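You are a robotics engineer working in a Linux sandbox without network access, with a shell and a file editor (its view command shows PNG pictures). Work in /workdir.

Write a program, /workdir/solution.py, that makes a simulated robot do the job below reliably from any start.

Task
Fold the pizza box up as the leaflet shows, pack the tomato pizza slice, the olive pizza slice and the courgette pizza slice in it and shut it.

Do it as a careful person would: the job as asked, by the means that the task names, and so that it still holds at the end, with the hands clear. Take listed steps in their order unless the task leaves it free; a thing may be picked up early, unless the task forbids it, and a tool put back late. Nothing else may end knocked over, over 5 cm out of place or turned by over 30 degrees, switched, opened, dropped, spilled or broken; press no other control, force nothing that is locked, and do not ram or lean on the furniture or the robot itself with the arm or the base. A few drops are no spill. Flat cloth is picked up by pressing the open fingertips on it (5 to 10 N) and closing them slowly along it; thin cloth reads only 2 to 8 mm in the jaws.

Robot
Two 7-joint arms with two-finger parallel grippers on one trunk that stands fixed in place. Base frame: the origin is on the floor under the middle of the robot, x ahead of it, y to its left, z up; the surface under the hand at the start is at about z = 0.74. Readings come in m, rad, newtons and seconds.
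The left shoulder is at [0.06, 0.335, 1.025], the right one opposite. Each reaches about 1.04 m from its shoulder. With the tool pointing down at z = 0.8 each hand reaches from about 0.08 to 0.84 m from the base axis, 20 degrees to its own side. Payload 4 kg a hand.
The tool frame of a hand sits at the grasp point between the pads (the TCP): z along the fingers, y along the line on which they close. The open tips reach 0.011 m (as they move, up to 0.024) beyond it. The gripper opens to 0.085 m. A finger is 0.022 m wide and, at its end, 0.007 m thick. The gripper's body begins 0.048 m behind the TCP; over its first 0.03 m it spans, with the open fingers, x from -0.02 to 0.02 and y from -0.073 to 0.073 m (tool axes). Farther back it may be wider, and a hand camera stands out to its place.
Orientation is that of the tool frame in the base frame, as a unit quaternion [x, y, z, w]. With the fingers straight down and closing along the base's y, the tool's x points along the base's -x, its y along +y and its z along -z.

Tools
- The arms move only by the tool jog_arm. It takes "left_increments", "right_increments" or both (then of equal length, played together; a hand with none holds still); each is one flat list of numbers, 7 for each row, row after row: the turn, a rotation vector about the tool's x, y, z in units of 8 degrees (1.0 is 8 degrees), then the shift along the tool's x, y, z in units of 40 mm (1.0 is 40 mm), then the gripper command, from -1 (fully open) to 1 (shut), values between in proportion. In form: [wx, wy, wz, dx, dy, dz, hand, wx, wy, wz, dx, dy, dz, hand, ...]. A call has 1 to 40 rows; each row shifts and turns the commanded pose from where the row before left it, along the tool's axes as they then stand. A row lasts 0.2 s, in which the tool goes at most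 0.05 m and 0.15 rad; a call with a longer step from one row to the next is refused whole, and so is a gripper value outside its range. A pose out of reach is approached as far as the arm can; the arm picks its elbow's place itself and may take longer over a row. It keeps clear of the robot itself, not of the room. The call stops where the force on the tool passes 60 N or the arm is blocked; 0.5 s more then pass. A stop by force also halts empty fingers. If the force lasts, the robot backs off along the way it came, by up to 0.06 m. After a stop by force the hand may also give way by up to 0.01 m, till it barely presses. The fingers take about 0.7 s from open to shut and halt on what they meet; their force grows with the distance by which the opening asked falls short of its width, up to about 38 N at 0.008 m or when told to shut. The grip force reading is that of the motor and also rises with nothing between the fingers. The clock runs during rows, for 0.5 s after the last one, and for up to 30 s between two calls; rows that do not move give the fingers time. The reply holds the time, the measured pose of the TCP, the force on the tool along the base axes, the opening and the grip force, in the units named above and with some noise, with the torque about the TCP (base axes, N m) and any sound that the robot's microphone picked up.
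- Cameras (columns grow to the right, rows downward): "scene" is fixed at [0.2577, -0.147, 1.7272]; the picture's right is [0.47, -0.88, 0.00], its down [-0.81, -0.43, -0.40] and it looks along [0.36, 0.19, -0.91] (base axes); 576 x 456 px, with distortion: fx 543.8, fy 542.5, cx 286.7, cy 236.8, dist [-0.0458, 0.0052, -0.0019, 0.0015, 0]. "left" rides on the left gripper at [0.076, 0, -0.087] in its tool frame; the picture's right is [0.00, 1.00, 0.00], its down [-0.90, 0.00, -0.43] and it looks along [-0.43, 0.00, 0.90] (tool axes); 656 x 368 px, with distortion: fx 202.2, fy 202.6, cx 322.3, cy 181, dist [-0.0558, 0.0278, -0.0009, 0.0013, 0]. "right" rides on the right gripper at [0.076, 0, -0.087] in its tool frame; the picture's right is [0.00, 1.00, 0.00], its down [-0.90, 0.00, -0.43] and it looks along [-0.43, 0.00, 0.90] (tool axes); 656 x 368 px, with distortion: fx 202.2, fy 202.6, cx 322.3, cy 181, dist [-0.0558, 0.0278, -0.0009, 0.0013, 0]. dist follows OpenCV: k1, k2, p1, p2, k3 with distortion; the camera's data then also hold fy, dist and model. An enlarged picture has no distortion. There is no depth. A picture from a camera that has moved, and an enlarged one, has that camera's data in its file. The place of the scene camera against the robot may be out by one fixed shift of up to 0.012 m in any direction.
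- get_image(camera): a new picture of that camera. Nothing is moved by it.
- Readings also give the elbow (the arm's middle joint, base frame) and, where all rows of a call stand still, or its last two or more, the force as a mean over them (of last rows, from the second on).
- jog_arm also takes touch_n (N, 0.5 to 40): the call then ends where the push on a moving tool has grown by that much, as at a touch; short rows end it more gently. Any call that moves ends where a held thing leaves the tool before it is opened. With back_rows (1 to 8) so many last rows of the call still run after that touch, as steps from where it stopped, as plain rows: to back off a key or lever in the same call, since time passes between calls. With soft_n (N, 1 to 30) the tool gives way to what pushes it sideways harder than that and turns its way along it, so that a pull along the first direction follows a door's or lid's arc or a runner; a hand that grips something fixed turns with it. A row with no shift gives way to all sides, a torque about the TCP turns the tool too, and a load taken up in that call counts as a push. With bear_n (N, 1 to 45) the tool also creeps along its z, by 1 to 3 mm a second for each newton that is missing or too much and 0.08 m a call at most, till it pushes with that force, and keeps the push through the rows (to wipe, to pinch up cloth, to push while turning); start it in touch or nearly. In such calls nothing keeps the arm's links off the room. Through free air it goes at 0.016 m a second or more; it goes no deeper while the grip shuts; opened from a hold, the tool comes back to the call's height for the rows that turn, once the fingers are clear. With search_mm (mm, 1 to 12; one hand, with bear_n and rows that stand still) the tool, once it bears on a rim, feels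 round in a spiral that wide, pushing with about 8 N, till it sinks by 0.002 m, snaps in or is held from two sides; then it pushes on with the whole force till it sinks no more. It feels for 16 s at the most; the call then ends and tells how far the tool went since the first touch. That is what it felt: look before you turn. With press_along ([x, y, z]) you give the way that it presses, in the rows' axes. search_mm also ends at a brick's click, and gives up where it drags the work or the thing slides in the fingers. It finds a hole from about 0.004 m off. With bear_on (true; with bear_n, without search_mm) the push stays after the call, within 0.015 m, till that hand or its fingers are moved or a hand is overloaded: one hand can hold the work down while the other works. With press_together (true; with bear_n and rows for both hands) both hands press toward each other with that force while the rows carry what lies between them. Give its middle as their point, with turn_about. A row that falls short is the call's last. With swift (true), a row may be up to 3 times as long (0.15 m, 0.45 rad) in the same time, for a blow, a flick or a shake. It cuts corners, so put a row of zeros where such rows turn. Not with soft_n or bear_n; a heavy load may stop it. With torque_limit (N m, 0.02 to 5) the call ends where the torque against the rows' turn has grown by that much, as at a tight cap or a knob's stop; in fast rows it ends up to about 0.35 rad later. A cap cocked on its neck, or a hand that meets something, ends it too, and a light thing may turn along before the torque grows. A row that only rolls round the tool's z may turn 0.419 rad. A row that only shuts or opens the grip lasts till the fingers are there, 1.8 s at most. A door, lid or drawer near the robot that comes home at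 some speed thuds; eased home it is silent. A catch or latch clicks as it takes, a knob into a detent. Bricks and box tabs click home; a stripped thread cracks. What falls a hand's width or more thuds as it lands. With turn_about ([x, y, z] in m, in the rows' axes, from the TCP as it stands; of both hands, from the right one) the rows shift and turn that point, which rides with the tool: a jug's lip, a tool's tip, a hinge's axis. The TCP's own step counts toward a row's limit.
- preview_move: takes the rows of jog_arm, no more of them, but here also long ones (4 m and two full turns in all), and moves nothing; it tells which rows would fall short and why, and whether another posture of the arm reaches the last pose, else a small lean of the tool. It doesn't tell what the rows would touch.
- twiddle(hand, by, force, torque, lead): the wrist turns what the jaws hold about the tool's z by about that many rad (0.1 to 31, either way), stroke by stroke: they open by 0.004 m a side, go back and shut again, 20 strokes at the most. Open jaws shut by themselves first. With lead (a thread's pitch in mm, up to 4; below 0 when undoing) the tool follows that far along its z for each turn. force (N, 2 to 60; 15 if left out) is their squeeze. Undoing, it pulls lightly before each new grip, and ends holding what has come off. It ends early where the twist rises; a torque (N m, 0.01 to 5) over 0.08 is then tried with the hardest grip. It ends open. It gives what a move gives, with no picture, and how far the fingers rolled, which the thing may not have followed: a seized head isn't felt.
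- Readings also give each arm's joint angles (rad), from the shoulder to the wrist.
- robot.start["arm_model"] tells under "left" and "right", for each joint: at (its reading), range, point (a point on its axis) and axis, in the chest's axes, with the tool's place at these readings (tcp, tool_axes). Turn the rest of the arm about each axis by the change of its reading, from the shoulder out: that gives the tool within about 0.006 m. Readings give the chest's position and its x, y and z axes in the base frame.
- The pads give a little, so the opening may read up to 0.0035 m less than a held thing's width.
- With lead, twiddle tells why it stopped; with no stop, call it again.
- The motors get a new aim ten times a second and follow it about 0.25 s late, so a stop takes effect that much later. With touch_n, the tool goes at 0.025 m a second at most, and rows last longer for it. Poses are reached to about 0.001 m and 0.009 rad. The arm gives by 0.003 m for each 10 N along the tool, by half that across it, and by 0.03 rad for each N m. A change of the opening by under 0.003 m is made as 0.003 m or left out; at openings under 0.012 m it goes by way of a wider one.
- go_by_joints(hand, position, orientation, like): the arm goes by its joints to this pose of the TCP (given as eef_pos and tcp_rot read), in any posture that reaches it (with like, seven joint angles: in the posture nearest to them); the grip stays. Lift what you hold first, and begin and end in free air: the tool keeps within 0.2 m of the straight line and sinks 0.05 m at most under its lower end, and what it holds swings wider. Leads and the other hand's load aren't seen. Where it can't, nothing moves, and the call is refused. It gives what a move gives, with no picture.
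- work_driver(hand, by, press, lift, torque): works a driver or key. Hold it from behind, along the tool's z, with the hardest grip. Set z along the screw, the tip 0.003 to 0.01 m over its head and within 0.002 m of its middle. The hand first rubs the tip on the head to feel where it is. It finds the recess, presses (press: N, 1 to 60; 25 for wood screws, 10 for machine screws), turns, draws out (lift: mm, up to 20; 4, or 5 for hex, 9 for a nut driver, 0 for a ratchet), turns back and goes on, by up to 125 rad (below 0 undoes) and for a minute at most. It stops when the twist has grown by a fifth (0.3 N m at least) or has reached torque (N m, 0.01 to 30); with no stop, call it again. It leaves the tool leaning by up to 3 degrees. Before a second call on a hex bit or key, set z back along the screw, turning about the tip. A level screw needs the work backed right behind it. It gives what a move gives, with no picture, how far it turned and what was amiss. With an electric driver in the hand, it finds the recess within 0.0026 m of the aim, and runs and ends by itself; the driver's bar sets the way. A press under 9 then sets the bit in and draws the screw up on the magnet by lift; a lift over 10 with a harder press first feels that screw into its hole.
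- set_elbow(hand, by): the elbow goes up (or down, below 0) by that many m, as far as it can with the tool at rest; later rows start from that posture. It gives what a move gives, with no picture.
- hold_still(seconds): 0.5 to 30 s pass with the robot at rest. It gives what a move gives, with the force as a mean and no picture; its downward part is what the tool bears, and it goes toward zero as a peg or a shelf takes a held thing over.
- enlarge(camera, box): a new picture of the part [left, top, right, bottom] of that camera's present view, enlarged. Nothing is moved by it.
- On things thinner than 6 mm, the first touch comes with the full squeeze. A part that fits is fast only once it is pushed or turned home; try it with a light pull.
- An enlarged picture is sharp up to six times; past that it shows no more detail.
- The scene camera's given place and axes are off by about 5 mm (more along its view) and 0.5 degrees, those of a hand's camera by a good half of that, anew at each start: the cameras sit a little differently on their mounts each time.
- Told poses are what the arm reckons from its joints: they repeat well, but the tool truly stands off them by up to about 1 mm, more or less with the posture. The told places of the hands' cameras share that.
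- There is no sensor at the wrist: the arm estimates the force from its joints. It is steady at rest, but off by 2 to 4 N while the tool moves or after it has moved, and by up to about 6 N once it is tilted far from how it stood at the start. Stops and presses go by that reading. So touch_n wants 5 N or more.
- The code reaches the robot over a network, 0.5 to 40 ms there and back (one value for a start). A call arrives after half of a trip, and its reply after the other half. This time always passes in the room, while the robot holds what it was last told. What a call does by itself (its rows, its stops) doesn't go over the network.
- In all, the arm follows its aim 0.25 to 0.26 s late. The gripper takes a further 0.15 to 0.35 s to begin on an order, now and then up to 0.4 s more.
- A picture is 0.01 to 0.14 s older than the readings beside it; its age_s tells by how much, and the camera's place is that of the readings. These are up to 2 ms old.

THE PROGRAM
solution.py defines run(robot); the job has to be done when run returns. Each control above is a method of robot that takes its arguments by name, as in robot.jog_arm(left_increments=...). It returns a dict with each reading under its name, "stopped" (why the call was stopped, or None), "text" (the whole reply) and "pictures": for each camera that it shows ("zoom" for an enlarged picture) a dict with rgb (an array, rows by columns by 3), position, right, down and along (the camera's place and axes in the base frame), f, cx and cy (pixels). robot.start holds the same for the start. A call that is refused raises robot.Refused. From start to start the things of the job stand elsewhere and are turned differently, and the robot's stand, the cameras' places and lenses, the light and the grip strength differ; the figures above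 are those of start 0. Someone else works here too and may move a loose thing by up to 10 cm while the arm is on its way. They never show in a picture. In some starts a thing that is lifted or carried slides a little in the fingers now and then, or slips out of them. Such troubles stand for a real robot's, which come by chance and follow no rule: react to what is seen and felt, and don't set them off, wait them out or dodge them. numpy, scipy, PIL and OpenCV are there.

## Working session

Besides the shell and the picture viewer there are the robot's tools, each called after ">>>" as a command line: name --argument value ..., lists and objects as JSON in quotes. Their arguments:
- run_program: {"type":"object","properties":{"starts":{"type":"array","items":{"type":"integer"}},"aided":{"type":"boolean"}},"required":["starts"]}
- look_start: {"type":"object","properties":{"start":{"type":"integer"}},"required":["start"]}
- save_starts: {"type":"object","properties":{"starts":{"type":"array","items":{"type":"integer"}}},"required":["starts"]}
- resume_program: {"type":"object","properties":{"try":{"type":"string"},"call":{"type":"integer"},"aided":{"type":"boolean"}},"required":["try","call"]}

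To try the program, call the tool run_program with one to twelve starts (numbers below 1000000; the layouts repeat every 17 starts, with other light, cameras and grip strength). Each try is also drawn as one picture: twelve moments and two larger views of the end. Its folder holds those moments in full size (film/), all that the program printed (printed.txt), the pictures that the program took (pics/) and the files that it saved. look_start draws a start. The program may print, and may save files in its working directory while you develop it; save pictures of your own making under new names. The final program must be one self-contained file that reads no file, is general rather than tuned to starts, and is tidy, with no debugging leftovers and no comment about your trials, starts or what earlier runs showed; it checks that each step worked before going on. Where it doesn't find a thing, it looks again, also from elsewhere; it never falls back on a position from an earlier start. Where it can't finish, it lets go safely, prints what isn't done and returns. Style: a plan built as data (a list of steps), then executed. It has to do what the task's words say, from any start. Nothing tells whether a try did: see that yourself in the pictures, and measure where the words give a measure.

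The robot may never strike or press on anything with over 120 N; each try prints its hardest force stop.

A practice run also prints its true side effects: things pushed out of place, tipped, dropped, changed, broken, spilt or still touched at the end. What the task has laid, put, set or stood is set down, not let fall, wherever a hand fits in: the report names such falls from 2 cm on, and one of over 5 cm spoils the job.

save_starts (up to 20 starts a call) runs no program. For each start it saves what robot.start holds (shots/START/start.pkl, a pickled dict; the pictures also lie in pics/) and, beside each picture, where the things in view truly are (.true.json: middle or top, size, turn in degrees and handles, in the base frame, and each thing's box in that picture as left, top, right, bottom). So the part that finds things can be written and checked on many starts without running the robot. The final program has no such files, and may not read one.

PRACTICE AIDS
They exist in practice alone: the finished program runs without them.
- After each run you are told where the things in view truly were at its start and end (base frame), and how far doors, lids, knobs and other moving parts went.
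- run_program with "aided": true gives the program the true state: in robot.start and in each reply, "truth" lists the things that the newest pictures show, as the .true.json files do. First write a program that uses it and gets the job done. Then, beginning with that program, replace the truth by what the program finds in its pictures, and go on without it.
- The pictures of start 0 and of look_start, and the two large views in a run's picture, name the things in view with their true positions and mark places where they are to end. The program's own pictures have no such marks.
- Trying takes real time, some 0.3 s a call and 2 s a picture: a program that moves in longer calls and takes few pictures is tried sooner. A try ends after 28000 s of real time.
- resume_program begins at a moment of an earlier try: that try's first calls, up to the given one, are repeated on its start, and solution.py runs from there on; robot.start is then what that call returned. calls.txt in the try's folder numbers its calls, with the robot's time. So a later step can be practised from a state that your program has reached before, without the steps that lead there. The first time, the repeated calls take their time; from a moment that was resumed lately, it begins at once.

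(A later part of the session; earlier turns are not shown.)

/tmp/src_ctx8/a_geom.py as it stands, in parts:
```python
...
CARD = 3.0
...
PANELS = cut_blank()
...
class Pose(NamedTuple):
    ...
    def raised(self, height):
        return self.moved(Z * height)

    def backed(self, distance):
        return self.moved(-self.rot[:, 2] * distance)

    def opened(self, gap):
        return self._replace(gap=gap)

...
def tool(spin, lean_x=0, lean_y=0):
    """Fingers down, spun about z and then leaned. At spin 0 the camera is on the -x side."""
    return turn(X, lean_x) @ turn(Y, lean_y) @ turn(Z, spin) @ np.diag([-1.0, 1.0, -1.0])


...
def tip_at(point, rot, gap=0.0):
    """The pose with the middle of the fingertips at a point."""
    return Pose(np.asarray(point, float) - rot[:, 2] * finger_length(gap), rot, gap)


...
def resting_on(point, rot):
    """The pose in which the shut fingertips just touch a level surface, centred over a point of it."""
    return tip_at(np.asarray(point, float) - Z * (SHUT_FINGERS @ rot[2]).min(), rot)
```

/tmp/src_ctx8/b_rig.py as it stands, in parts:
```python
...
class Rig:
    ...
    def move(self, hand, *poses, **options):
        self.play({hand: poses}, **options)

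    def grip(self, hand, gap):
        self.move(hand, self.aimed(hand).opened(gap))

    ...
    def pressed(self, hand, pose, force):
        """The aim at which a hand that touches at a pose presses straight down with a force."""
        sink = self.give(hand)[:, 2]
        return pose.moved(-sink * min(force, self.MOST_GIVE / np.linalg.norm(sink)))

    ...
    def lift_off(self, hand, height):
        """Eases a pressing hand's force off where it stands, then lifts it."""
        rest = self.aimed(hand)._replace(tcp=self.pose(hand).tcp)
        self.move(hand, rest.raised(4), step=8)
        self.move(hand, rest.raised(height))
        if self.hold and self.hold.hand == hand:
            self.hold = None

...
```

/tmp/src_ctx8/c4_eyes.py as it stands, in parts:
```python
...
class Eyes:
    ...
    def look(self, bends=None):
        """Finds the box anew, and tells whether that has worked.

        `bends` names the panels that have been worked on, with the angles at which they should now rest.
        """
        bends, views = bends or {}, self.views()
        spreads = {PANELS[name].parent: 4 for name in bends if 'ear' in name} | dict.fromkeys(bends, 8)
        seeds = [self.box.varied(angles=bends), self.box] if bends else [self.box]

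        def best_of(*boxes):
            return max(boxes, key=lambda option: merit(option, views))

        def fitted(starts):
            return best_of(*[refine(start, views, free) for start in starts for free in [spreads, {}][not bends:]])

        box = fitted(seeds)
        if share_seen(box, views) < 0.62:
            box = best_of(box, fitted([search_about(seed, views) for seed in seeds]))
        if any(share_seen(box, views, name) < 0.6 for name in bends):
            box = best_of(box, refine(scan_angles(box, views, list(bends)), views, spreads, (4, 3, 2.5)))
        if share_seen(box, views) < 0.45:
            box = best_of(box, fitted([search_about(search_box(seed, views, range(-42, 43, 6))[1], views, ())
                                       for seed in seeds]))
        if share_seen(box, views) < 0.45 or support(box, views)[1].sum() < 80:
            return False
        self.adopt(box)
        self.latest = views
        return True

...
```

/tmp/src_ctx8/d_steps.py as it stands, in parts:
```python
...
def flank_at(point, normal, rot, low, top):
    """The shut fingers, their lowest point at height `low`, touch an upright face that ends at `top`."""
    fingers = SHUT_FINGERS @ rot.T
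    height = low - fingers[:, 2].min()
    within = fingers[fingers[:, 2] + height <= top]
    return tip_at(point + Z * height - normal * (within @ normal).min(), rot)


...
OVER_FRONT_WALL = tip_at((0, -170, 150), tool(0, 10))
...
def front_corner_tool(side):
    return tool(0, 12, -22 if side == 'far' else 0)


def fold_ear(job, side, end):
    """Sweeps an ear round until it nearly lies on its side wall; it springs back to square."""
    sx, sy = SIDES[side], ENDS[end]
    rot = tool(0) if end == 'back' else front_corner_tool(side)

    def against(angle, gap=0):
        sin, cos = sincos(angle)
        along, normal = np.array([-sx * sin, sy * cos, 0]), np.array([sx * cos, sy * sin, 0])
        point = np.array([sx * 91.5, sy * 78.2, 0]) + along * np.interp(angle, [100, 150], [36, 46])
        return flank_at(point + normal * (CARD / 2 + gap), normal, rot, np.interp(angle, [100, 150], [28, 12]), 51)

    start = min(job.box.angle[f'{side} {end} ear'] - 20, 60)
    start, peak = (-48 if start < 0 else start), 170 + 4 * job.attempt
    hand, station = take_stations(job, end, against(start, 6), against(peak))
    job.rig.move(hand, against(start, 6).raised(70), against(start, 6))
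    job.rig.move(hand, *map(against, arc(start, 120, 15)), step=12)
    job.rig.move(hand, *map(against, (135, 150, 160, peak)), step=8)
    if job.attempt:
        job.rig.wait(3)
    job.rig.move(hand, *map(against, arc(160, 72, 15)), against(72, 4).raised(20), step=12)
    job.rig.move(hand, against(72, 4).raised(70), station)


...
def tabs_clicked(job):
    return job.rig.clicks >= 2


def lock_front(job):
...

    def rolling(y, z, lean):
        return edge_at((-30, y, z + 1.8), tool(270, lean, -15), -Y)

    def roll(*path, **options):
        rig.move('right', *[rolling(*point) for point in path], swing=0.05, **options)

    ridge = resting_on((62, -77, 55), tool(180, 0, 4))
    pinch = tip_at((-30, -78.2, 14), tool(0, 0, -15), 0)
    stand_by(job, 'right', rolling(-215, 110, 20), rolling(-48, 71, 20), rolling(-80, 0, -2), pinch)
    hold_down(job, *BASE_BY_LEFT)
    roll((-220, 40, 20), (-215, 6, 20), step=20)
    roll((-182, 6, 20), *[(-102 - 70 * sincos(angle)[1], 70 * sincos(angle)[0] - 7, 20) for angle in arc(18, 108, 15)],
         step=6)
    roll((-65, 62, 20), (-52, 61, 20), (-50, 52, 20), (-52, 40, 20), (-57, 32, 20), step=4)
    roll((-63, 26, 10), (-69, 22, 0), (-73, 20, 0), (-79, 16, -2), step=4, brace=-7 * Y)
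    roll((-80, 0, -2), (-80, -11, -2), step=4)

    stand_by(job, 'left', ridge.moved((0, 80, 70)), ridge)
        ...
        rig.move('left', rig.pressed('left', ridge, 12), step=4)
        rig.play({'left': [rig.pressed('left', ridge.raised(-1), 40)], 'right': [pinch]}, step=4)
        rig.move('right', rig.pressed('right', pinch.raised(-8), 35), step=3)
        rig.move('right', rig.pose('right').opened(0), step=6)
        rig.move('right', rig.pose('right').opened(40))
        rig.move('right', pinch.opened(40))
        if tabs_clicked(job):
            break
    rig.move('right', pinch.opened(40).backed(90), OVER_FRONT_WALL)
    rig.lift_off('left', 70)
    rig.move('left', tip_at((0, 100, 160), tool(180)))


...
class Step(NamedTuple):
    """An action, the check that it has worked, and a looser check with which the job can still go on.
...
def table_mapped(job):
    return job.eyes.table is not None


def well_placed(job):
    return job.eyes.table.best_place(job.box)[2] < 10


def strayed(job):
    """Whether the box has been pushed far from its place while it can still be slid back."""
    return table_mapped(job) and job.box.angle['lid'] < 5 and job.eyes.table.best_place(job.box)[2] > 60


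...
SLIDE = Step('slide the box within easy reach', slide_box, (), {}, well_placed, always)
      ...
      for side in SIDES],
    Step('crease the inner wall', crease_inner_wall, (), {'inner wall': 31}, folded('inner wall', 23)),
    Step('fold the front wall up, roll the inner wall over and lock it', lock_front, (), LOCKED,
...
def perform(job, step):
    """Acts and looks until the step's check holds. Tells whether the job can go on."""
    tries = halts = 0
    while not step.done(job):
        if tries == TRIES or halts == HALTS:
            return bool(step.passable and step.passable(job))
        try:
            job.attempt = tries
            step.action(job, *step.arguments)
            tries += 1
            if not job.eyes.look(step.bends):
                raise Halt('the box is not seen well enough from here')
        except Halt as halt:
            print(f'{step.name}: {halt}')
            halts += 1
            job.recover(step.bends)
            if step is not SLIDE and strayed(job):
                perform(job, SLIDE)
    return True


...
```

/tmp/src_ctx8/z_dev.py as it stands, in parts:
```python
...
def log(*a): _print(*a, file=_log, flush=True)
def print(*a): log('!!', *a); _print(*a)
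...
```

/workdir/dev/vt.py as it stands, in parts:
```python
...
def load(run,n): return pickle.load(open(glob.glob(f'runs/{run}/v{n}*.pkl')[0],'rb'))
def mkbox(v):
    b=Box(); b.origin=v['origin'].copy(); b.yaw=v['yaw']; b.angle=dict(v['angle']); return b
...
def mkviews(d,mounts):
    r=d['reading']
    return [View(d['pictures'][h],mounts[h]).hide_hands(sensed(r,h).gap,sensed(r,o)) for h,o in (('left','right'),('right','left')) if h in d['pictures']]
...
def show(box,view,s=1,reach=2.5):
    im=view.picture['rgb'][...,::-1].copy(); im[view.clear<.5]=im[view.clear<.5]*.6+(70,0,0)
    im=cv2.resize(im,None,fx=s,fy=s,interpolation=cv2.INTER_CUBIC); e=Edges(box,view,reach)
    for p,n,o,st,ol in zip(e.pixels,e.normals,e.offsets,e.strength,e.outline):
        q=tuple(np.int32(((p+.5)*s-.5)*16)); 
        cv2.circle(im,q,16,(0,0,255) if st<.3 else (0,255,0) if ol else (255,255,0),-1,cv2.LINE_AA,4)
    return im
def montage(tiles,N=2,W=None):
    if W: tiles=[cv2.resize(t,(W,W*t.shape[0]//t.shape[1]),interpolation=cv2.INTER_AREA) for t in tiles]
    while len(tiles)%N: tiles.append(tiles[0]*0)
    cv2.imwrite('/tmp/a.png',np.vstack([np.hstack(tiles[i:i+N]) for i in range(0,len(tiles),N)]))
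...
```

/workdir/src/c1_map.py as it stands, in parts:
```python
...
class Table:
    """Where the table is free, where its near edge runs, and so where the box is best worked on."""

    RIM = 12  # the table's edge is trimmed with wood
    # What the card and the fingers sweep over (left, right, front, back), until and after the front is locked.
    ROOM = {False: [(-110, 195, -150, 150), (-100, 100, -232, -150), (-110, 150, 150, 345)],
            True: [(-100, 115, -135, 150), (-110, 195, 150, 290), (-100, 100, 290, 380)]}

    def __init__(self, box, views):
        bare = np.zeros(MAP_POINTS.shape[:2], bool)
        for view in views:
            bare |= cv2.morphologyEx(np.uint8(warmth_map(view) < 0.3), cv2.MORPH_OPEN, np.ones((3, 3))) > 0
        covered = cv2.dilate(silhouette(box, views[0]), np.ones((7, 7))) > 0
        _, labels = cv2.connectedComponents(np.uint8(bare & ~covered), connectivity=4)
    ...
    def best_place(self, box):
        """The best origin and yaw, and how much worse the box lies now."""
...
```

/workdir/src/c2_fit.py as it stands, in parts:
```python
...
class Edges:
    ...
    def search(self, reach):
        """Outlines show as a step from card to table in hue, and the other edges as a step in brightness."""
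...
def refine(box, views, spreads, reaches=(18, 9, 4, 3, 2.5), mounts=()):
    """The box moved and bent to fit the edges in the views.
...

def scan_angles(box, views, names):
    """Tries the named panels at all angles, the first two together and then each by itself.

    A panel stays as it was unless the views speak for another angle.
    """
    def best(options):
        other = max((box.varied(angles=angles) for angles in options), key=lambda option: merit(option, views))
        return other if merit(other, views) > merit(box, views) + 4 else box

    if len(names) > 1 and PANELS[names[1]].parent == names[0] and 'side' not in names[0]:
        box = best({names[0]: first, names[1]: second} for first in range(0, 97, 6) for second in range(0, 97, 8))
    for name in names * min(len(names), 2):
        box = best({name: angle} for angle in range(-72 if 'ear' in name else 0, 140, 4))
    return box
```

View /workdir/runs/066_start23/film.png

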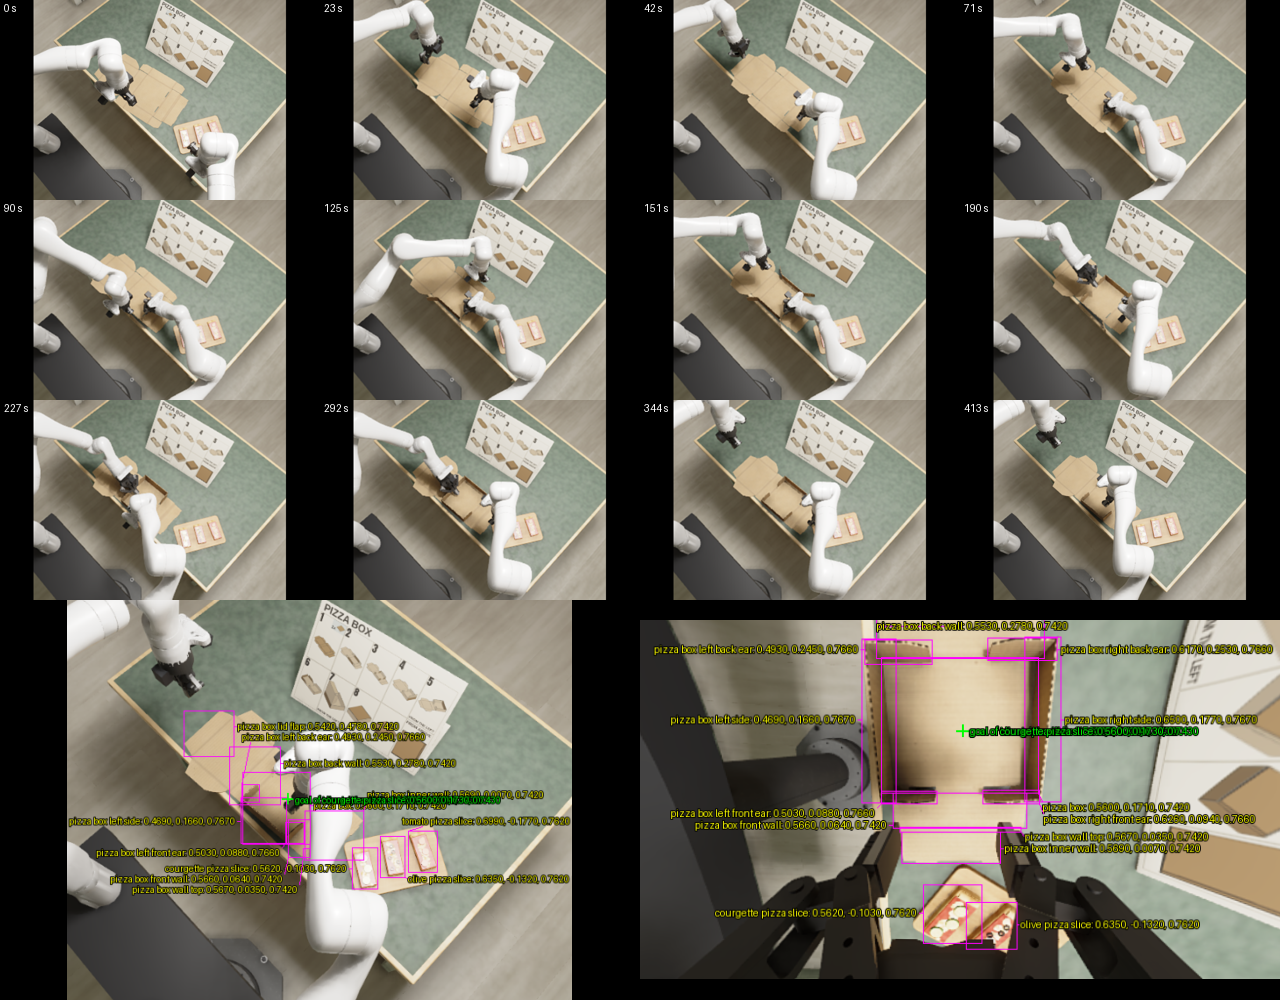

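```bash
cd /workdir; show(){ awk -v a="== $2 " -v b="== $3 " 'index($0,a)==1&&!d{p=1} index($0,b)==1&&p{p=0;d=1} p' runs/$1/log.txt | cut -c1-210; }; echo 1007; show 066_start1007 4 6; echo 1029; show 066_start1029 5 6 | head -22; echo 1025; show 066_start1025 11 12
```

```text
1007
== 4 fold the far back ear in (call 72)
73 150s take_stat:1228 go_b L | 
74 152s fold_ear:1251 L | 
75 155s fold_ear:1252 L | fw=1 fs=91 fbe=121 @=523,154,2
76 157s fold_ear:1253 L | fs=83 fbe=172
77 160s fold_ear:1256 L | fbe=89
78 162s fold_ear:1257 L | 
80 LOOK  0.5s 646:0.88 moved -3.7,-3.2,1.9 fbe=87.1(45:0.93) ERR +0.6,-1.0,+0.1 
== 5 fold the near back ear in (call 80)
81 164s take_stat:1228 go_b L | 
82 166s fold_ear:1251 L | 
83 170s fold_ear:1252 L e-9,22,5 F-14,26,16 | bw=-5 ns=100 nbe=37 fs=84 @=542,138,-1t1
84 172s fold_ear:1253 L e3,10,2 F1,16,4 | fw=0 bw=0 ns=86 nbe=94 fbe=88 @=553,110,4
85 175s fold_ear:1256 L | ns=92 nbe=48 @=553,112,4
86 177s fold_ear:1257 L | 
88 LOOK  5.4s 576:0.88 moved 27.3,-43.9,2.0 nbe=47.1(44:0.89) ERR +0.1,-1.1,+0.1 fs-2
89 184s take_stat:1228 go_b L | 
90 185s fold_ear:1251 L | @=553,113,4
91 188s fold_ear:1252 L | nbe=120
92 190s fold_ear:1253 L | ns=88 nbe=172
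93 194s fold_ear:1255 hold | 
94 197s fold_ear:1256 L | nbe=98
95 199s fold_ear:1257 L | 
97 LOOK  0.5s 579:0.88 moved 0.1,2.1,0.1 nbe=95.8(44:0.86) ERR +0.1,-0.4,+0.2 nbe-3 fs-2
1029
== 5 fold the near back ear in (call 70)
71 161s take_stat:1228 go_b L | 
72 164s fold_ear:1251 L | 
73 167s fold_ear:1252 L e-12,26,5 F-10,26,17 | fw=2 bw=-6 ns=100 nbe=36 fs=84 fbe=89 @=544,173,-6t1
74 169s fold_ear:1253 L e-1,3,0 F-3,5,1 | fw=0 bw=0 ns=97 nbe=15 @=560,139,-2
75 173s fold_ear:1256 L | ns=94 nbe=7 @=566,142,-10
76 174s fold_ear:1257 L | 
78 LOOK  5.8s 528:0.88 moved 38.2,-44.0,-7.7 nbe=7.3(32:0.82) ERR +0.8,-1.5,+0.3 
79 183s take_stat:1228 go_b L | nfe=-39 @=565,142,-9
80 185s fold_ear:1251 L | 
81 188s fold_ear:1252 L e-12,30,6 F-12,27,17 | fw=2 bw=-6 l=5 ns=104 nbe=30 @=571,125,-17t2
82 190s fold_ear:1253 L e22,30,3 F-0,-1,1 | fw=0 bw=0 l=0 ns=92 nbe=15 @=574,81,-27 tom=411,-275,762,-23,0 oli=445,-205,762,-29,0 cou=479,-135,762,-30,0
!! fold the near back ear in: the arm stopped: stopped in row 5 (right hand): the force on the tool passed its limit at 60 N (the readings are from after the stop); the commanded pose is now the measured one
83 191s run:1779 L | ns=91 nbe=8 @=575,80,-27
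84 194s run:1779 R e-0,0,-2 F-1,-1,-2 | ffe=-36
85 201s run:1779 go_b L | 
86 206s run:1779 go_b R | 
87 208s run:1779 R | 
89 LOOK  4.0s 554:0.87 moved 19.5,-59.4,-17.7 nbe=8.3(42:0.76) ERR +1.6,-1.0,+0.3 
== 1 reslide
90 217s slide_box:1187 go_b L | 
91 219s slide_box:1187 go_b R | 
1025
== 11 fold the front wall up, roll the inner wall over and lock it (call 135)
136 274s lock_fron:1303 go_b R | 
137 276s lock_fron:1305 R | 
138 283s lock_fron:1306 R e1,-1,1 F3,-3,2 | fw=90 wt=10 iw=55 ns=91 nfe=90 fs=90 ffe=90
139 288s lock_fron:1308 R e-0,3,2 F2,1,6 | fw=85 wt=12 iw=122 nfe=89 ffe=89
140 291s lock_fron:1309 L e3,-5,15 F1,-4,26 R e-1,13,6 F4,16,5 | fw=91 wt=24 iw=136 nfe=90 ffe=90
141 293s lock_fron:1310 R e-2,9,12 F-1,8,17 | wt=50 iw=124 fs=91
142 294s lock_fron:1312 L e1,-0,1 F1,1,1 | 
143 296s lock_fron:1312 L e2,-1,2 F3,-1,0 | 
144 303s lock_fron:1312 go_b L | @=552,181,-1
145 305s lock_fron:1313 L | 
146 308s lock_fron:1314 L e5,-7,23 F-1,-4,30 | fw=90 wt=55 iw=120
147 310s lock_fron:1315 R | wt=69 iw=107 @=552,180,-1
148 314s lock_fron:1316 R e0,-0,0 F-1,4,2 | 
149 316s lock_fron:1317 R | 
150 317s lock_fron:1319 R o9.2/20.7 | wt=70 iw=110 @=552,181,-1
151 319s lock_fron:1320 L e1,-4,8 F1,-3,10 | @=552,181,-2
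152 320s lock_fron:1321 L e6,-6,26 F-1,-3,34 R o9.2/20.7 | wt=71 @=552,181,-1
153 324s lock_fron:1322 R e6,5,26 F2,0,35 o9.6/20.7 HEARD click, click | wt=83 iw=97
154 325s lock_fron:1323 R e0,-0,0 F3,1,3 o9.6/20.6 | wt=84
155 327s lock_fron:1324 R | 
156 328s lock_fron:1325 R | 
157 330s lock_fron:1328 R | 
158 331s lock_fron:1329 L | wt=82 @=551,182,-1
159 332s lock_fron:1329 L | 
160 334s lock_fron:1330 L | 
162 LOOK  0.5s 940:0.74 moved 0.1,-0.0,0.1 fw=89.5(122:0.86) wt=93.5(90:0.81) iw=86.0(53:0.76) ERR +1.2,-0.7,-0.0 wt+11 iw-11 nfe-3 fs+2 ffe-3
```

```bash
cd /workdir; for r in 066_start1002 066_start1007 066_start1023 066_start1001; do echo $r; awk -v a="== 11 " -v b="== 12 " 'index($0,a)==1&&!d{p=1} index($0,b)==1&&p{p=0;d=1} p' runs/$r/log.txt | grep -E "lock_fron" | grep -E "wt=|iw=|click" | cut -c1-170; done
```

```text
066_start1002
152 323s lock_fron:1306 R e1,-1,1 F1,-4,1 | fw=90 wt=10 iw=53 ns=81 nfe=-56 fs=90 ffe=90 @=560,211,2
153 327s lock_fron:1308 R e-1,3,3 F-0,1,6 | fw=85 wt=12 iw=122 nfe=-47 ffe=89
154 330s lock_fron:1309 L e3,-5,15 F1,-6,28 R e-2,12,6 F1,13,6 | fw=91 wt=29 iw=135 nfe=-53 ffe=90
155 332s lock_fron:1310 R e-2,10,12 F-2,6,16 | wt=49 iw=125 nfe=-54 fs=91
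156 334s lock_fron:1312 L | wt=50 nfe=-55 @=560,210,2
160 348s lock_fron:1314 L e4,-6,23 F-2,-4,29 | fw=90 wt=70 iw=106
164 357s lock_fron:1319 R o9.3/43.6 | iw=110 @=560,210,2
167 363s lock_fron:1322 R e7,5,33 F-0,-6,41 o9.3/43.1 HEARD click, click | wt=83 iw=98
168 366s lock_fron:1323 R o9.3/43.7 | wt=85 iw=96 nfe=-58
172 372s lock_fron:1329 L e0,-1,1 F0,-1,-1 | fw=89 wt=84 nfe=-55 @=559,211,2
066_start1007
147 294s lock_fron:1306 R e0,-2,0 F1,-5,3 | fw=90 wt=11 iw=55 nfe=90 fs=89 ffe=90
148 299s lock_fron:1308 R e0,2,2 F-0,1,5 | fw=86 iw=123 ffe=89 @=553,112,4
149 302s lock_fron:1309 L e3,-5,15 F-2,-0,29 R e-1,13,6 F1,14,5 | fw=91 wt=24 iw=136 fs=90 ffe=90
150 304s lock_fron:1310 R e-1,10,13 F-3,7,18 | wt=46 iw=126
151 305s lock_fron:1312 L e2,-1,-2 F1,0,-2 | wt=47 fs=91
155 320s lock_fron:1314 L e5,-6,25 F-3,-2,32 | fw=90 wt=70 iw=105 ns=91
156 322s lock_fron:1315 R | iw=104 @=553,111,5
157 325s lock_fron:1316 R | wt=71 iw=103
159 329s lock_fron:1319 R o9.2/42.1 | iw=109 @=554,112,4
161 332s lock_fron:1321 L e6,-6,27 F-4,0,34 R o9.2/41.8 | wt=72 iw=108
162 335s lock_fron:1322 R e7,5,31 F0,-4,46 o9.2/42.0 HEARD click, click | wt=92 iw=89
163 338s lock_fron:1323 R o9.2/41.2 | wt=93 iw=87 @=554,113,4
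167 344s lock_fron:1329 L | wt=92
066_start1023
138 278s lock_fron:1306 R e1,-1,0 F-0,-4,4 | fw=90 wt=11 iw=56 ns=91 nfe=90 fs=90 ffe=90
139 282s lock_fron:1308 R e0,2,2 F1,-1,5 | fw=86 iw=123 ffe=89
140 285s lock_fron:1309 L e2,-6,14 F-2,-5,28 R e-1,12,6 F4,15,4 | fw=91 wt=24 iw=136 ns=92 ffe=90
141 287s lock_fron:1310 R e-1,8,13 F-2,5,16 | wt=50 iw=125 fs=91
142 289s lock_fron:1312 L | iw=124
146 302s lock_fron:1314 L e5,-5,21 F-2,-1,30 | fw=90 wt=70 iw=106 ns=90
149 311s lock_fron:1317 R | wt=69
150 312s lock_fron:1319 R o9.2/26.4 | wt=70 iw=110 @=521,246,1
152 316s lock_fron:1321 L e7,-5,26 F-2,1,40 R o9.2/26.4 | wt=71 iw=109 @=521,246,1
153 319s lock_fron:1322 R e6,6,31 F-1,-5,39 o9.2/26.8 HEARD click, click | wt=94 iw=87
154 322s lock_fron:1323 R o9.2/26.3 | wt=95 iw=86 @=521,247,1
158 328s lock_fron:1329 L | wt=93 @=520,247,1
066_start1001
138 277s lock_fron:1306 R e0,-1,-0 F1,-3,4 | fw=90 wt=11 iw=56 nfe=90 fs=90 ffe=90
139 281s lock_fron:1308 R e-1,3,2 F-0,2,3 | fw=86 wt=12 iw=123 ffe=89
140 284s lock_fron:1309 L e2,-6,14 F-1,-5,30 R e-2,13,6 F2,13,5 | fw=91 wt=25 iw=136 ffe=90
141 287s lock_fron:1310 R e-0,9,13 F-1,6,17 | wt=48 iw=126 fs=91
142 288s lock_fron:1312 L | wt=49 iw=125
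146 302s lock_fron:1314 L e4,-6,23 F-2,-1,32 | fw=90 wt=70 iw=106 ns=90
147 304s lock_fron:1315 R | iw=105 @=545,152,4
150 311s lock_fron:1319 R o9.2/43.9 | iw=110 @=546,153,3
151 313s lock_fron:1320 L e1,-3,8 F-2,-2,15 | wt=71 @=547,154,3
152 315s lock_fron:1321 L e6,-5,26 F-2,0,38 R o9.2/43.8 | iw=109
153 318s lock_fron:1322 R e7,5,31 F-2,-4,44 o9.2/44.1 HEARD click, click | wt=93 iw=87
154 320s lock_fron:1323 R o9.2/43.8 | wt=95 iw=86
158 325s lock_fron:1329 L | wt=93 @=546,154,3
```

```bash
cd /workdir; python3 - <<'E'
import glob,re
for d in sorted(glob.glob('runs/06[36]*'))+sorted(glob.glob('runs/059*')):
    L=open(d+'/log.txt').read().split('\n'); o=d[5:]; 
    for i,l in enumerate(L):
        m=re.match(r'== ([4567]) ',l)
        if m:
            blk=[]
            for x in L[i+1:]:
                if x.startswith('=='): break
                blk.append(x)
            mv=[re.search(r'moved (\S+)',x)[1] for x in blk if ' LOOK' in x and 'be=' in x or ' LOOK' in x and 'fe=' in x]
            sw=[x for x in blk if 'fold_ear' in x]
            if len(sw)>1: o+=' | '+','.join(str(round(float(v))) for v in mv[0].split(','))+' '+' '.join(re.findall(r'F[-\d,]+|[nf]s=\d+',sw[1]))
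    print(o)
E
```

```text
063_start21 | -7,-12,3 fs=91 | 8,-5,-2 ns=91 fs=83 | 0,0,0 ns=92 | 0,0,0 fs=91
063_start23
063_start24 | -8,-12,2 fs=92 | 7,-6,-2 ns=90 fs=83 | 0,0,0 ns=92 | 0,0,0 fs=91
063_start25 | -4,-1,2 fs=92 | 7,-3,-2 ns=91 | 0,0,0 ns=92 | 0,0,0 fs=91
063_start27 | -8,-13,2 fs=91 | 5,-2,-2 ns=92 | 0,0,0 ns=92 | 0,0,0 fs=90
063_start45 | -4,-4,2 F0,4,3 fs=91 | 8,-5,-3 ns=90 | 0,0,0 ns=92 | 0,0,0 fs=91
066_start1001 | -5,-9,3 fs=90 | 6,-3,-2 ns=91 fs=83 | 0,0,0 ns=92 | 0,0,0 fs=90
066_start1002 | -9,-18,2 F3,5,2 fs=92 | 14,-23,-1 ns=92 fs=84 | -2,0,-1 fs=91
066_start1007 | -4,-3,2 fs=91 | 27,-44,2 F-14,26,16 ns=100 fs=84 | 0,0,0 ns=92 | 0,0,0 fs=91
066_start1017 | -9,-19,2 F1,4,2 ns=93 fs=92 | 8,-10,-1 ns=92 fs=84 | 0,0,0  | 0,0,0 fs=91
066_start1021 | -3,-2,1 fs=91 | 8,-3,-3 ns=92 | 0,0,0 fs=91
066_start1023 | -4,-3,2 ns=93 fs=92 | 8,-4,-2 ns=90 fs=83 | 0,0,0 ns=92 | 0,0,0 fs=91
066_start1025 | -6,-8,2 F13,29,16 fs=97 | 9,-4,-2 ns=89 | 0,1,0 ns=92 | 0,0,0 fs=92
066_start1029 | -5,-8,2 fs=89 | 38,-44,-8 F-10,26,17 ns=100 fs=84 | 0,0,0 ns=92 | 0,0,0 fs=90
066_start1033 | -4,-3,2 fs=92 | 8,-4,-3 ns=92 | 0,0,0 ns=92 | 0,0,0 fs=91
066_start23 | -6,-6,2 fs=91 | 10,-11,-2 F-3,13,7 ns=92 fs=83 | 0,1,0 ns=92 | 0,0,0 fs=91
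059_start20 | -4,-5,2 F1,3,-4 fs=92 | 8,-4,-2 ns=90 fs=83 | 0,0,0 ns=92 | 0,0,0 fs=89
059_start22 | -4,-4,2 fs=91 | 9,-5,-2 ns=89 | 0,0,0 ns=92 | 0,0,0 fs=92
059_start29 | -4,-3,2 fs=91 | 8,-5,-3 ns=89 | 0,0,0 ns=92 | 0,0,0 fs=91
```

```bash
cd /workdir; grep -h "LOOK" runs/066_start1025/log.txt | awk '{split($4,a,":"); if (a[2]<0.72) print}' | cut -c1-170; grep -h -m2 "ns=9.*nfe=" runs/066_start1021/log.txt runs/066_start1002/log.txt | grep LOOK | cut -c1-200; cat > /tmp/b6.py <<'E'
exec(open('/workdir/dev/vt.py').read())
import re
tiles=[]
def tile(run,n):
    d=load(run,'%03d'%n); b=mkbox(d['truth']); V=mkviews(d,d['mounts']); b=refine(b,V,{}); return [show(b,v) for v in V]
L=open('runs/066_start1021/log.txt').read().split('\n'); n=[int(l.split()[0]) for l in L if 'LOOK' in l and 'nfe=118' in l][0]; tiles+=tile('066_start1021',n)
L=[l for l in open('runs/066_start1025/log.txt').read().split('\n') if ' LOOK' in l]; l=min(L,key=lambda l:float(l.split()[3].split(':')[1])); tiles+=tile('066_start1025',int(l.split()[0]))
montage(tiles,2)
E
python3 /tmp/b6.py
```

```text
234 LOOK  2.2s 666:0.58 moved 3.0,0.7,0.5 ERR +3.1,-0.5,+0.4 wt+11 iw-11 flp-3 nfe-3 fs+2 ffe-3
243 LOOK  1.1s 795:0.71 moved -0.2,-0.1,-0.2 l=15.0(44:0.33) ERR +2.3,-0.3,+0.3 wt+11 iw-11 flp-3 nfe-3 fs+2 ffe-3
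320 LOOK  0.2s 662:0.71 moved 0.0,0.3,0.1 ERR +2.6,+1.0,+0.7 wt+11 iw-11 bw-2 l+3 flp-4 nfe-3 fs+2 ffe-3
57 LOOK  4.5s 498:0.84 moved 1.1,0.3,-0.5 ns=94.0(110:0.88) nfe=117.5(20:0.44) nbe=-39.5(60:0.60) ERR -0.4,+0.8,-0.0 nfe+157
57 LOOK  4.5s 490:0.87 moved 1.5,0.4,-0.3 ns=93.2(110:0.89) nfe=95.8(16:0.46) nbe=-39.4(58:0.70) ERR +0.6,-1.2,+0.2 nfe+136Traceback (most recent call last):
  File "/tmp/b6.py", line 6, in <module>
    L=open('runs/066_start1021/log.txt').read().split('\n'); n=[int(l.split()[0]) for l in L if 'LOOK' in l and 'nfe=118' in l][0]; tiles+=tile('066_start1021',n)
                                                               ~~~~~~~~~~~~~~~~~~~~~~~~~~~~~~~~~~~~~~~~~~~~~~~~~~~~~~~~~~~~~~~~^^^
IndexError: list index out of range
```

View /tmp/a.png

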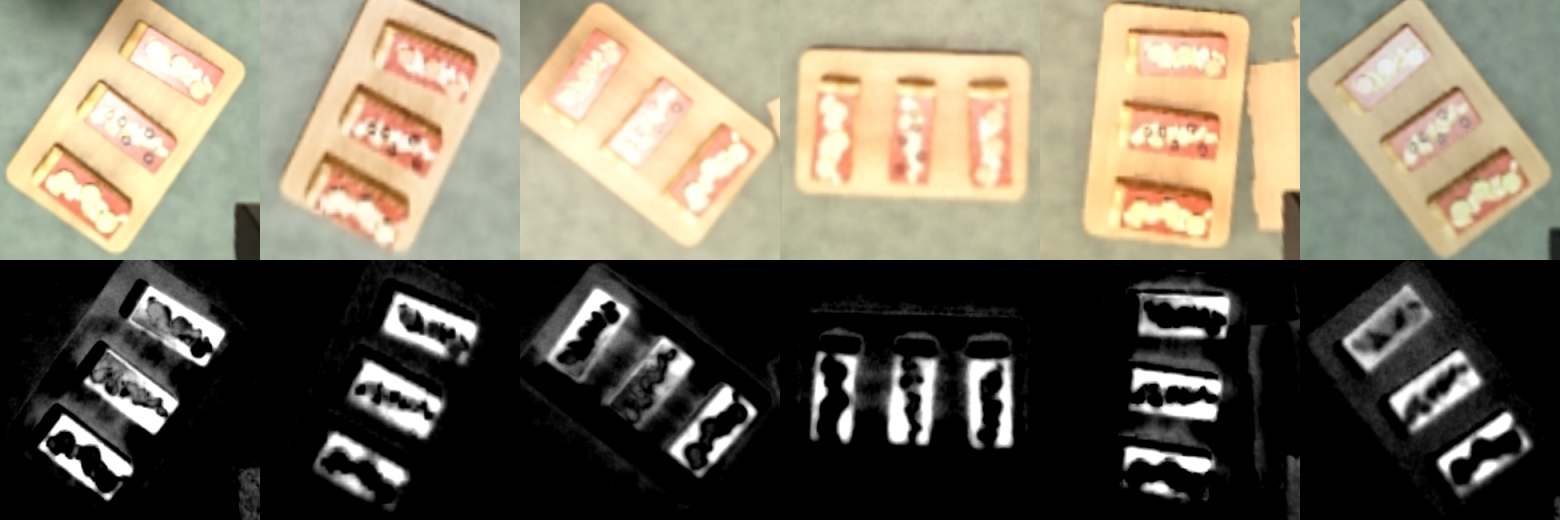

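```bash
cd /workdir; cat > /tmp/b6.py <<'E'
exec(open('/workdir/dev/vt.py').read())
def tile(run,n):
    d=load(run,'%03d'%n); b=mkbox(d['truth']); V=mkviews(d,d['mounts']); b=refine(b,V,{}); return [show(b,v) for v in V]
montage(tile('066_start1021',57)+tile('066_start1025',234),2)
E
python3 /tmp/b6.py
```

```text
(no output)
```

View /tmp/a.png

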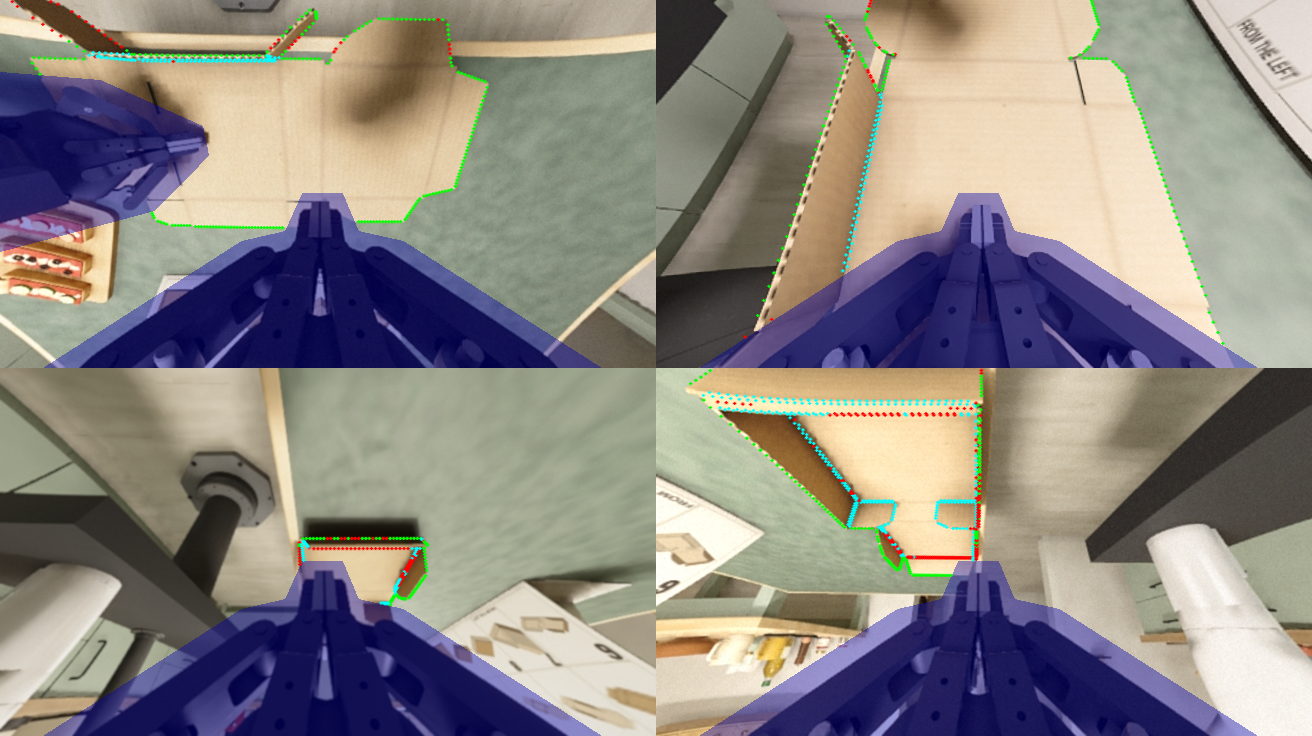

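```bash
cd /workdir; python3 - <<'E'
def sub(p,*pairs):
    s=open(p).read()
    for a,b in pairs:
        assert s.count(a)==1,(p,a,s.count(a))
        s=s.replace(a,b)
    open(p,'w').write(s)
sub('src/c2_fit.py',
('''def scan_angles(box, views, names):
    """Tries the named panels at all angles, the first two together and then each by itself.
''','''def scan_angles(box, views, bends):
    """Tries the bent panels at all angles, the first two together and then each by itself.
'''),
('''    if len(names) > 1 and PANELS''','''    names = list(bends)
    if len(names) > 1 and PANELS'''),
('''        box = best({name: angle} for angle in range(-72 if 'ear' in name else 0, 140, 4))
''','''        low, high = -72 if 'ear' in name else 0, 140 if bends[name] > 0 else 8
        box = best({name: angle} for angle in range(low, high, 4))
'''))
sub('src/c4_eyes.py',("scan_angles(box, views, list(bends))","scan_angles(box, views, bends)"))
sub('src/c1_map.py',("(-100, 100, -232, -150), (-110","(-100, 100, -225, -150), (-65, 50, -250, -225), (-110"))
sub('src/d_steps.py',
('''    """Sweeps an ear round until it nearly lies on its side wall; it springs back to square."""
''','''    """Sweeps an ear round until it nearly lies on its side wall; it springs back to square.

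    The push is low and far out, or else it would tilt the wall and dig the ear into the card below.
    """
'''),
("rot = tool(0) if end == 'back' else front_corner_tool(side)","rot = tool(0, -12) if end == 'back' else front_corner_tool(side)"),
('''        point = np.array([sx * 91.5, sy * 78.2, 0]) + along * np.interp(angle, [100, 150], [36, 46])
        return flank_at(point + normal * (CARD / 2 + gap), normal, rot, np.interp(angle, [100, 150], [28, 12]), 51)
''','''        point = np.array([sx * 91.5, sy * 78.2, 0]) + along * 45
        return flank_at(point + normal * (CARD / 2 + gap), normal, rot, np.interp(angle, [0, 70, 150], [12, 22, 12]), 51)
'''),
('''    pinch = tip_at((-30, -78.2, 14), tool(0, 0, -15), 0)
''','''    pinch = tip_at((-30, -78.2, 14), tool(0, 0, -15), 0)
    seat = resting_on((-40, -77, 55), pinch.rot)
'''),
('''    rig.move('right', pinch.opened(40).backed(90), OVER_FRONT_WALL)
    rig.lift_off('left', 70)
''','''    rig.move('right', pinch.opened(40).backed(65))
    if tabs_clicked(job):
        rig.grip('right', 0)
        rig.move('right', seat.raised(10))
        rig.move('right', rig.pressed('right', seat, 28), step=3)
        rig.lift_off('right', 50)
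    rig.move('right', OVER_FRONT_WALL)
    rig.lift_off('left', 70)
'''),
('''def well_placed(job):
    return job.eyes.table.best_place(job.box)[2] < 10


def strayed(job):
    """Whether the box has been pushed far from its place while it can still be slid back."""
    return table_mapped(job) and job.box.angle['lid'] < 5 and job.eyes.table.best_place(job.box)[2] > 60
''','''def well_placed(job):
    return job.eyes.table.best_place(job.box)[2] < 10


def can_slide(job):
    return table_mapped(job) and job.box.angle['lid'] < 5
'''),
('''    Step('crease the inner wall\'''','''    SLIDE,
    Step('crease the inner wall\''''),
("if step is not SLIDE and strayed(job):","if step is not SLIDE and can_slide(job):"),
)
E
sed -n 120,182p src/z_dev.py; python3 dev/build.py watch last=12; timeout 500 python3 dev/mock.py 0 1 6 16 2>&1 | tail
```

```text
    ok = _look(s, bends); t0 = _time.process_time() - t0
    e, n = support(s.box, s.latest) if ok else (np.ones(len(PANELS)), np.zeros(len(PANELS)))
    moved = before.from_world(s.box.origin)
    log(f'{s.robot.n} LOOK', '' if ok else 'LOST', f'{t0:.1f}s {e.sum():.0f}:{n.sum() / e.sum():.2f} moved {moved[0]:.1f},{moved[1]:.1f},{s.box.yaw - before.yaw:.1f}',
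        *[f'{_short(k)}={s.box.angle[k]:.1f}({e[i]:.0f}:{n[i] / max(e[i], 1):.2f})' for i, k in enumerate(PANELS) if k in (bends or {})], _diff(s.box, s.robot.truth()))
    _save(s, 'look', before, bends=bends, ok=ok)
    return ok
def _calibrate2(s, far, views):
    _calibrate(s, far, views)
    log('CALIB', _f(s.box.origin), f'{s.box.yaw:.1f}', _diff(s.box, s.robot.truth()), 'edge', s.table.edge, 'best', s.table.best_place(s.box), 'loose', len(s.loose), {h: m.round(1).tolist() for h, m in s.mounts.items()})
def _find_blank2(s):
    v = _find_blank(s); log('BLANK', _f(s.box.origin), s.box.yaw, _diff(s.box, s.robot.truth())); return v
def find_slices(view, box):
    found = _find_slices(view, box); o = []
    for p in found:
        c = box.from_world(p.centre); o.append(f"{max(p.likeness, key=p.likeness.get)[:3]}@{_f(c)},{wrapped(p.yaw - box.yaw - 90, 180):.0f}")
        T = [t for k, t in _EYES[0].robot.T.items() if k.endswith('slice')] if _EYES else []
        if T:
            t = min(T, key=lambda t: np.linalg.norm(np.array(t['centre']) * 1000 - p.centre)); d = (p.centre + 10 * Z - np.array(t['centre']) * 1000) @ turn(Z, t['yaw'])
            o[-1] += f"[{t['name'][:3]} {_f(d)},{wrapped(p.yaw - t['yaw'], 180):.0f}]"
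    line = 'SLICES ' + ' '.join(o)
    if line != globals().get('_LASTS'): log(line)
    globals()['_LASTS'] = line
    return found
Eyes.view, Eyes.views, Eyes.look, Eyes.calibrate, Eyes.find_blank = _view2, _views2, _look2, _calibrate2, _find_blank2


def _state(job):
    h, e = job.rig.hold, job.eyes
    return dict(n=job.rig.robot.n, box=vars(job.box), aim={k: tuple(p) for k, p in job.rig.aim.items()}, hold=h and (h.hand, h.spot, tuple(h.aim), h.give),
                mounts=e.mounts, loose=[tuple(p) for p in e.loose], table=e.table and vars(e.table), T=job.rig.robot.T,
                start={k: job.rig.robot.start[k] for k in ('arm_model', 'chest axes', 'chest position')})


_perform, _run = perform, run
def perform(job, step):
    if _sys._getframe(1).f_code.co_name != 'run':
        log('== 1 reslide'); return _perform(job, step)
    index = _sys._getframe(1).f_locals['index']
    if RESUME and index < RESUME['index']: return True
    if index > LAST: return False
    if RESUME and index == RESUME['index']:
        R = RESUME; vars(job.box).update(R['box']); job.rig.aim = {k: Pose(*p) for k, p in R['aim'].items()}
        job.rig.hold = R['hold'] and Hold(R['hold'][0], R['hold'][1], Pose(*R['hold'][2]), R['hold'][3])
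        job.eyes.mounts, job.eyes.loose = R['mounts'], [Slice(*p) for p in R['loose']]; job.eyes.table = Table.__new__(Table); vars(job.eyes.table).update(R['table'])
        job.eyes.look()
    _pk.dump(dict(_state(job), index=index), open(f'state{index:02d}.pkl', 'wb'))
    globals()['TRIES'] = globals()['HALTS'] = ONCE or TRIES
    log(f'== {index} {step.name} (call {job.rig.robot.n})')
    ok = _perform(job, step)
    _pk.dump(dict(_state(job), index=index + ok), open(f'state{index + 1 if ok else 99:02d}.pkl', 'wb'))
    return ok


def run(robot):
    proxy = Proxy(robot)
    if RESUME:
        proxy.start.update(RESUME['start']); proxy.n = RESUME['n']; proxy.T = {**RESUME['T'], **proxy.now}
    try:
        _run(proxy)
    except Exception:
        log(_tb.format_exc()); raise
    log('cpu', round(_time.process_time()))
   82 (10, 0) 0.2s   76 (10, 0) 0.2s   76 (10, 0) 0.3s0 247 calls 
   -23 (10, 0) 0.3s   -29 (10, 0) 0.3s   -30 (20, 0) 0.3s1 247 calls 
   -28 (10, 0) 0.3s   -34 (10, 0) 0.2s   -35 (10, 0) 0.2s6 247 calls 
   -86 (10, 0) 0.3s   88 (10, 0) 0.3s   -93 (10, 0) 0.3s16 247 calls 
```

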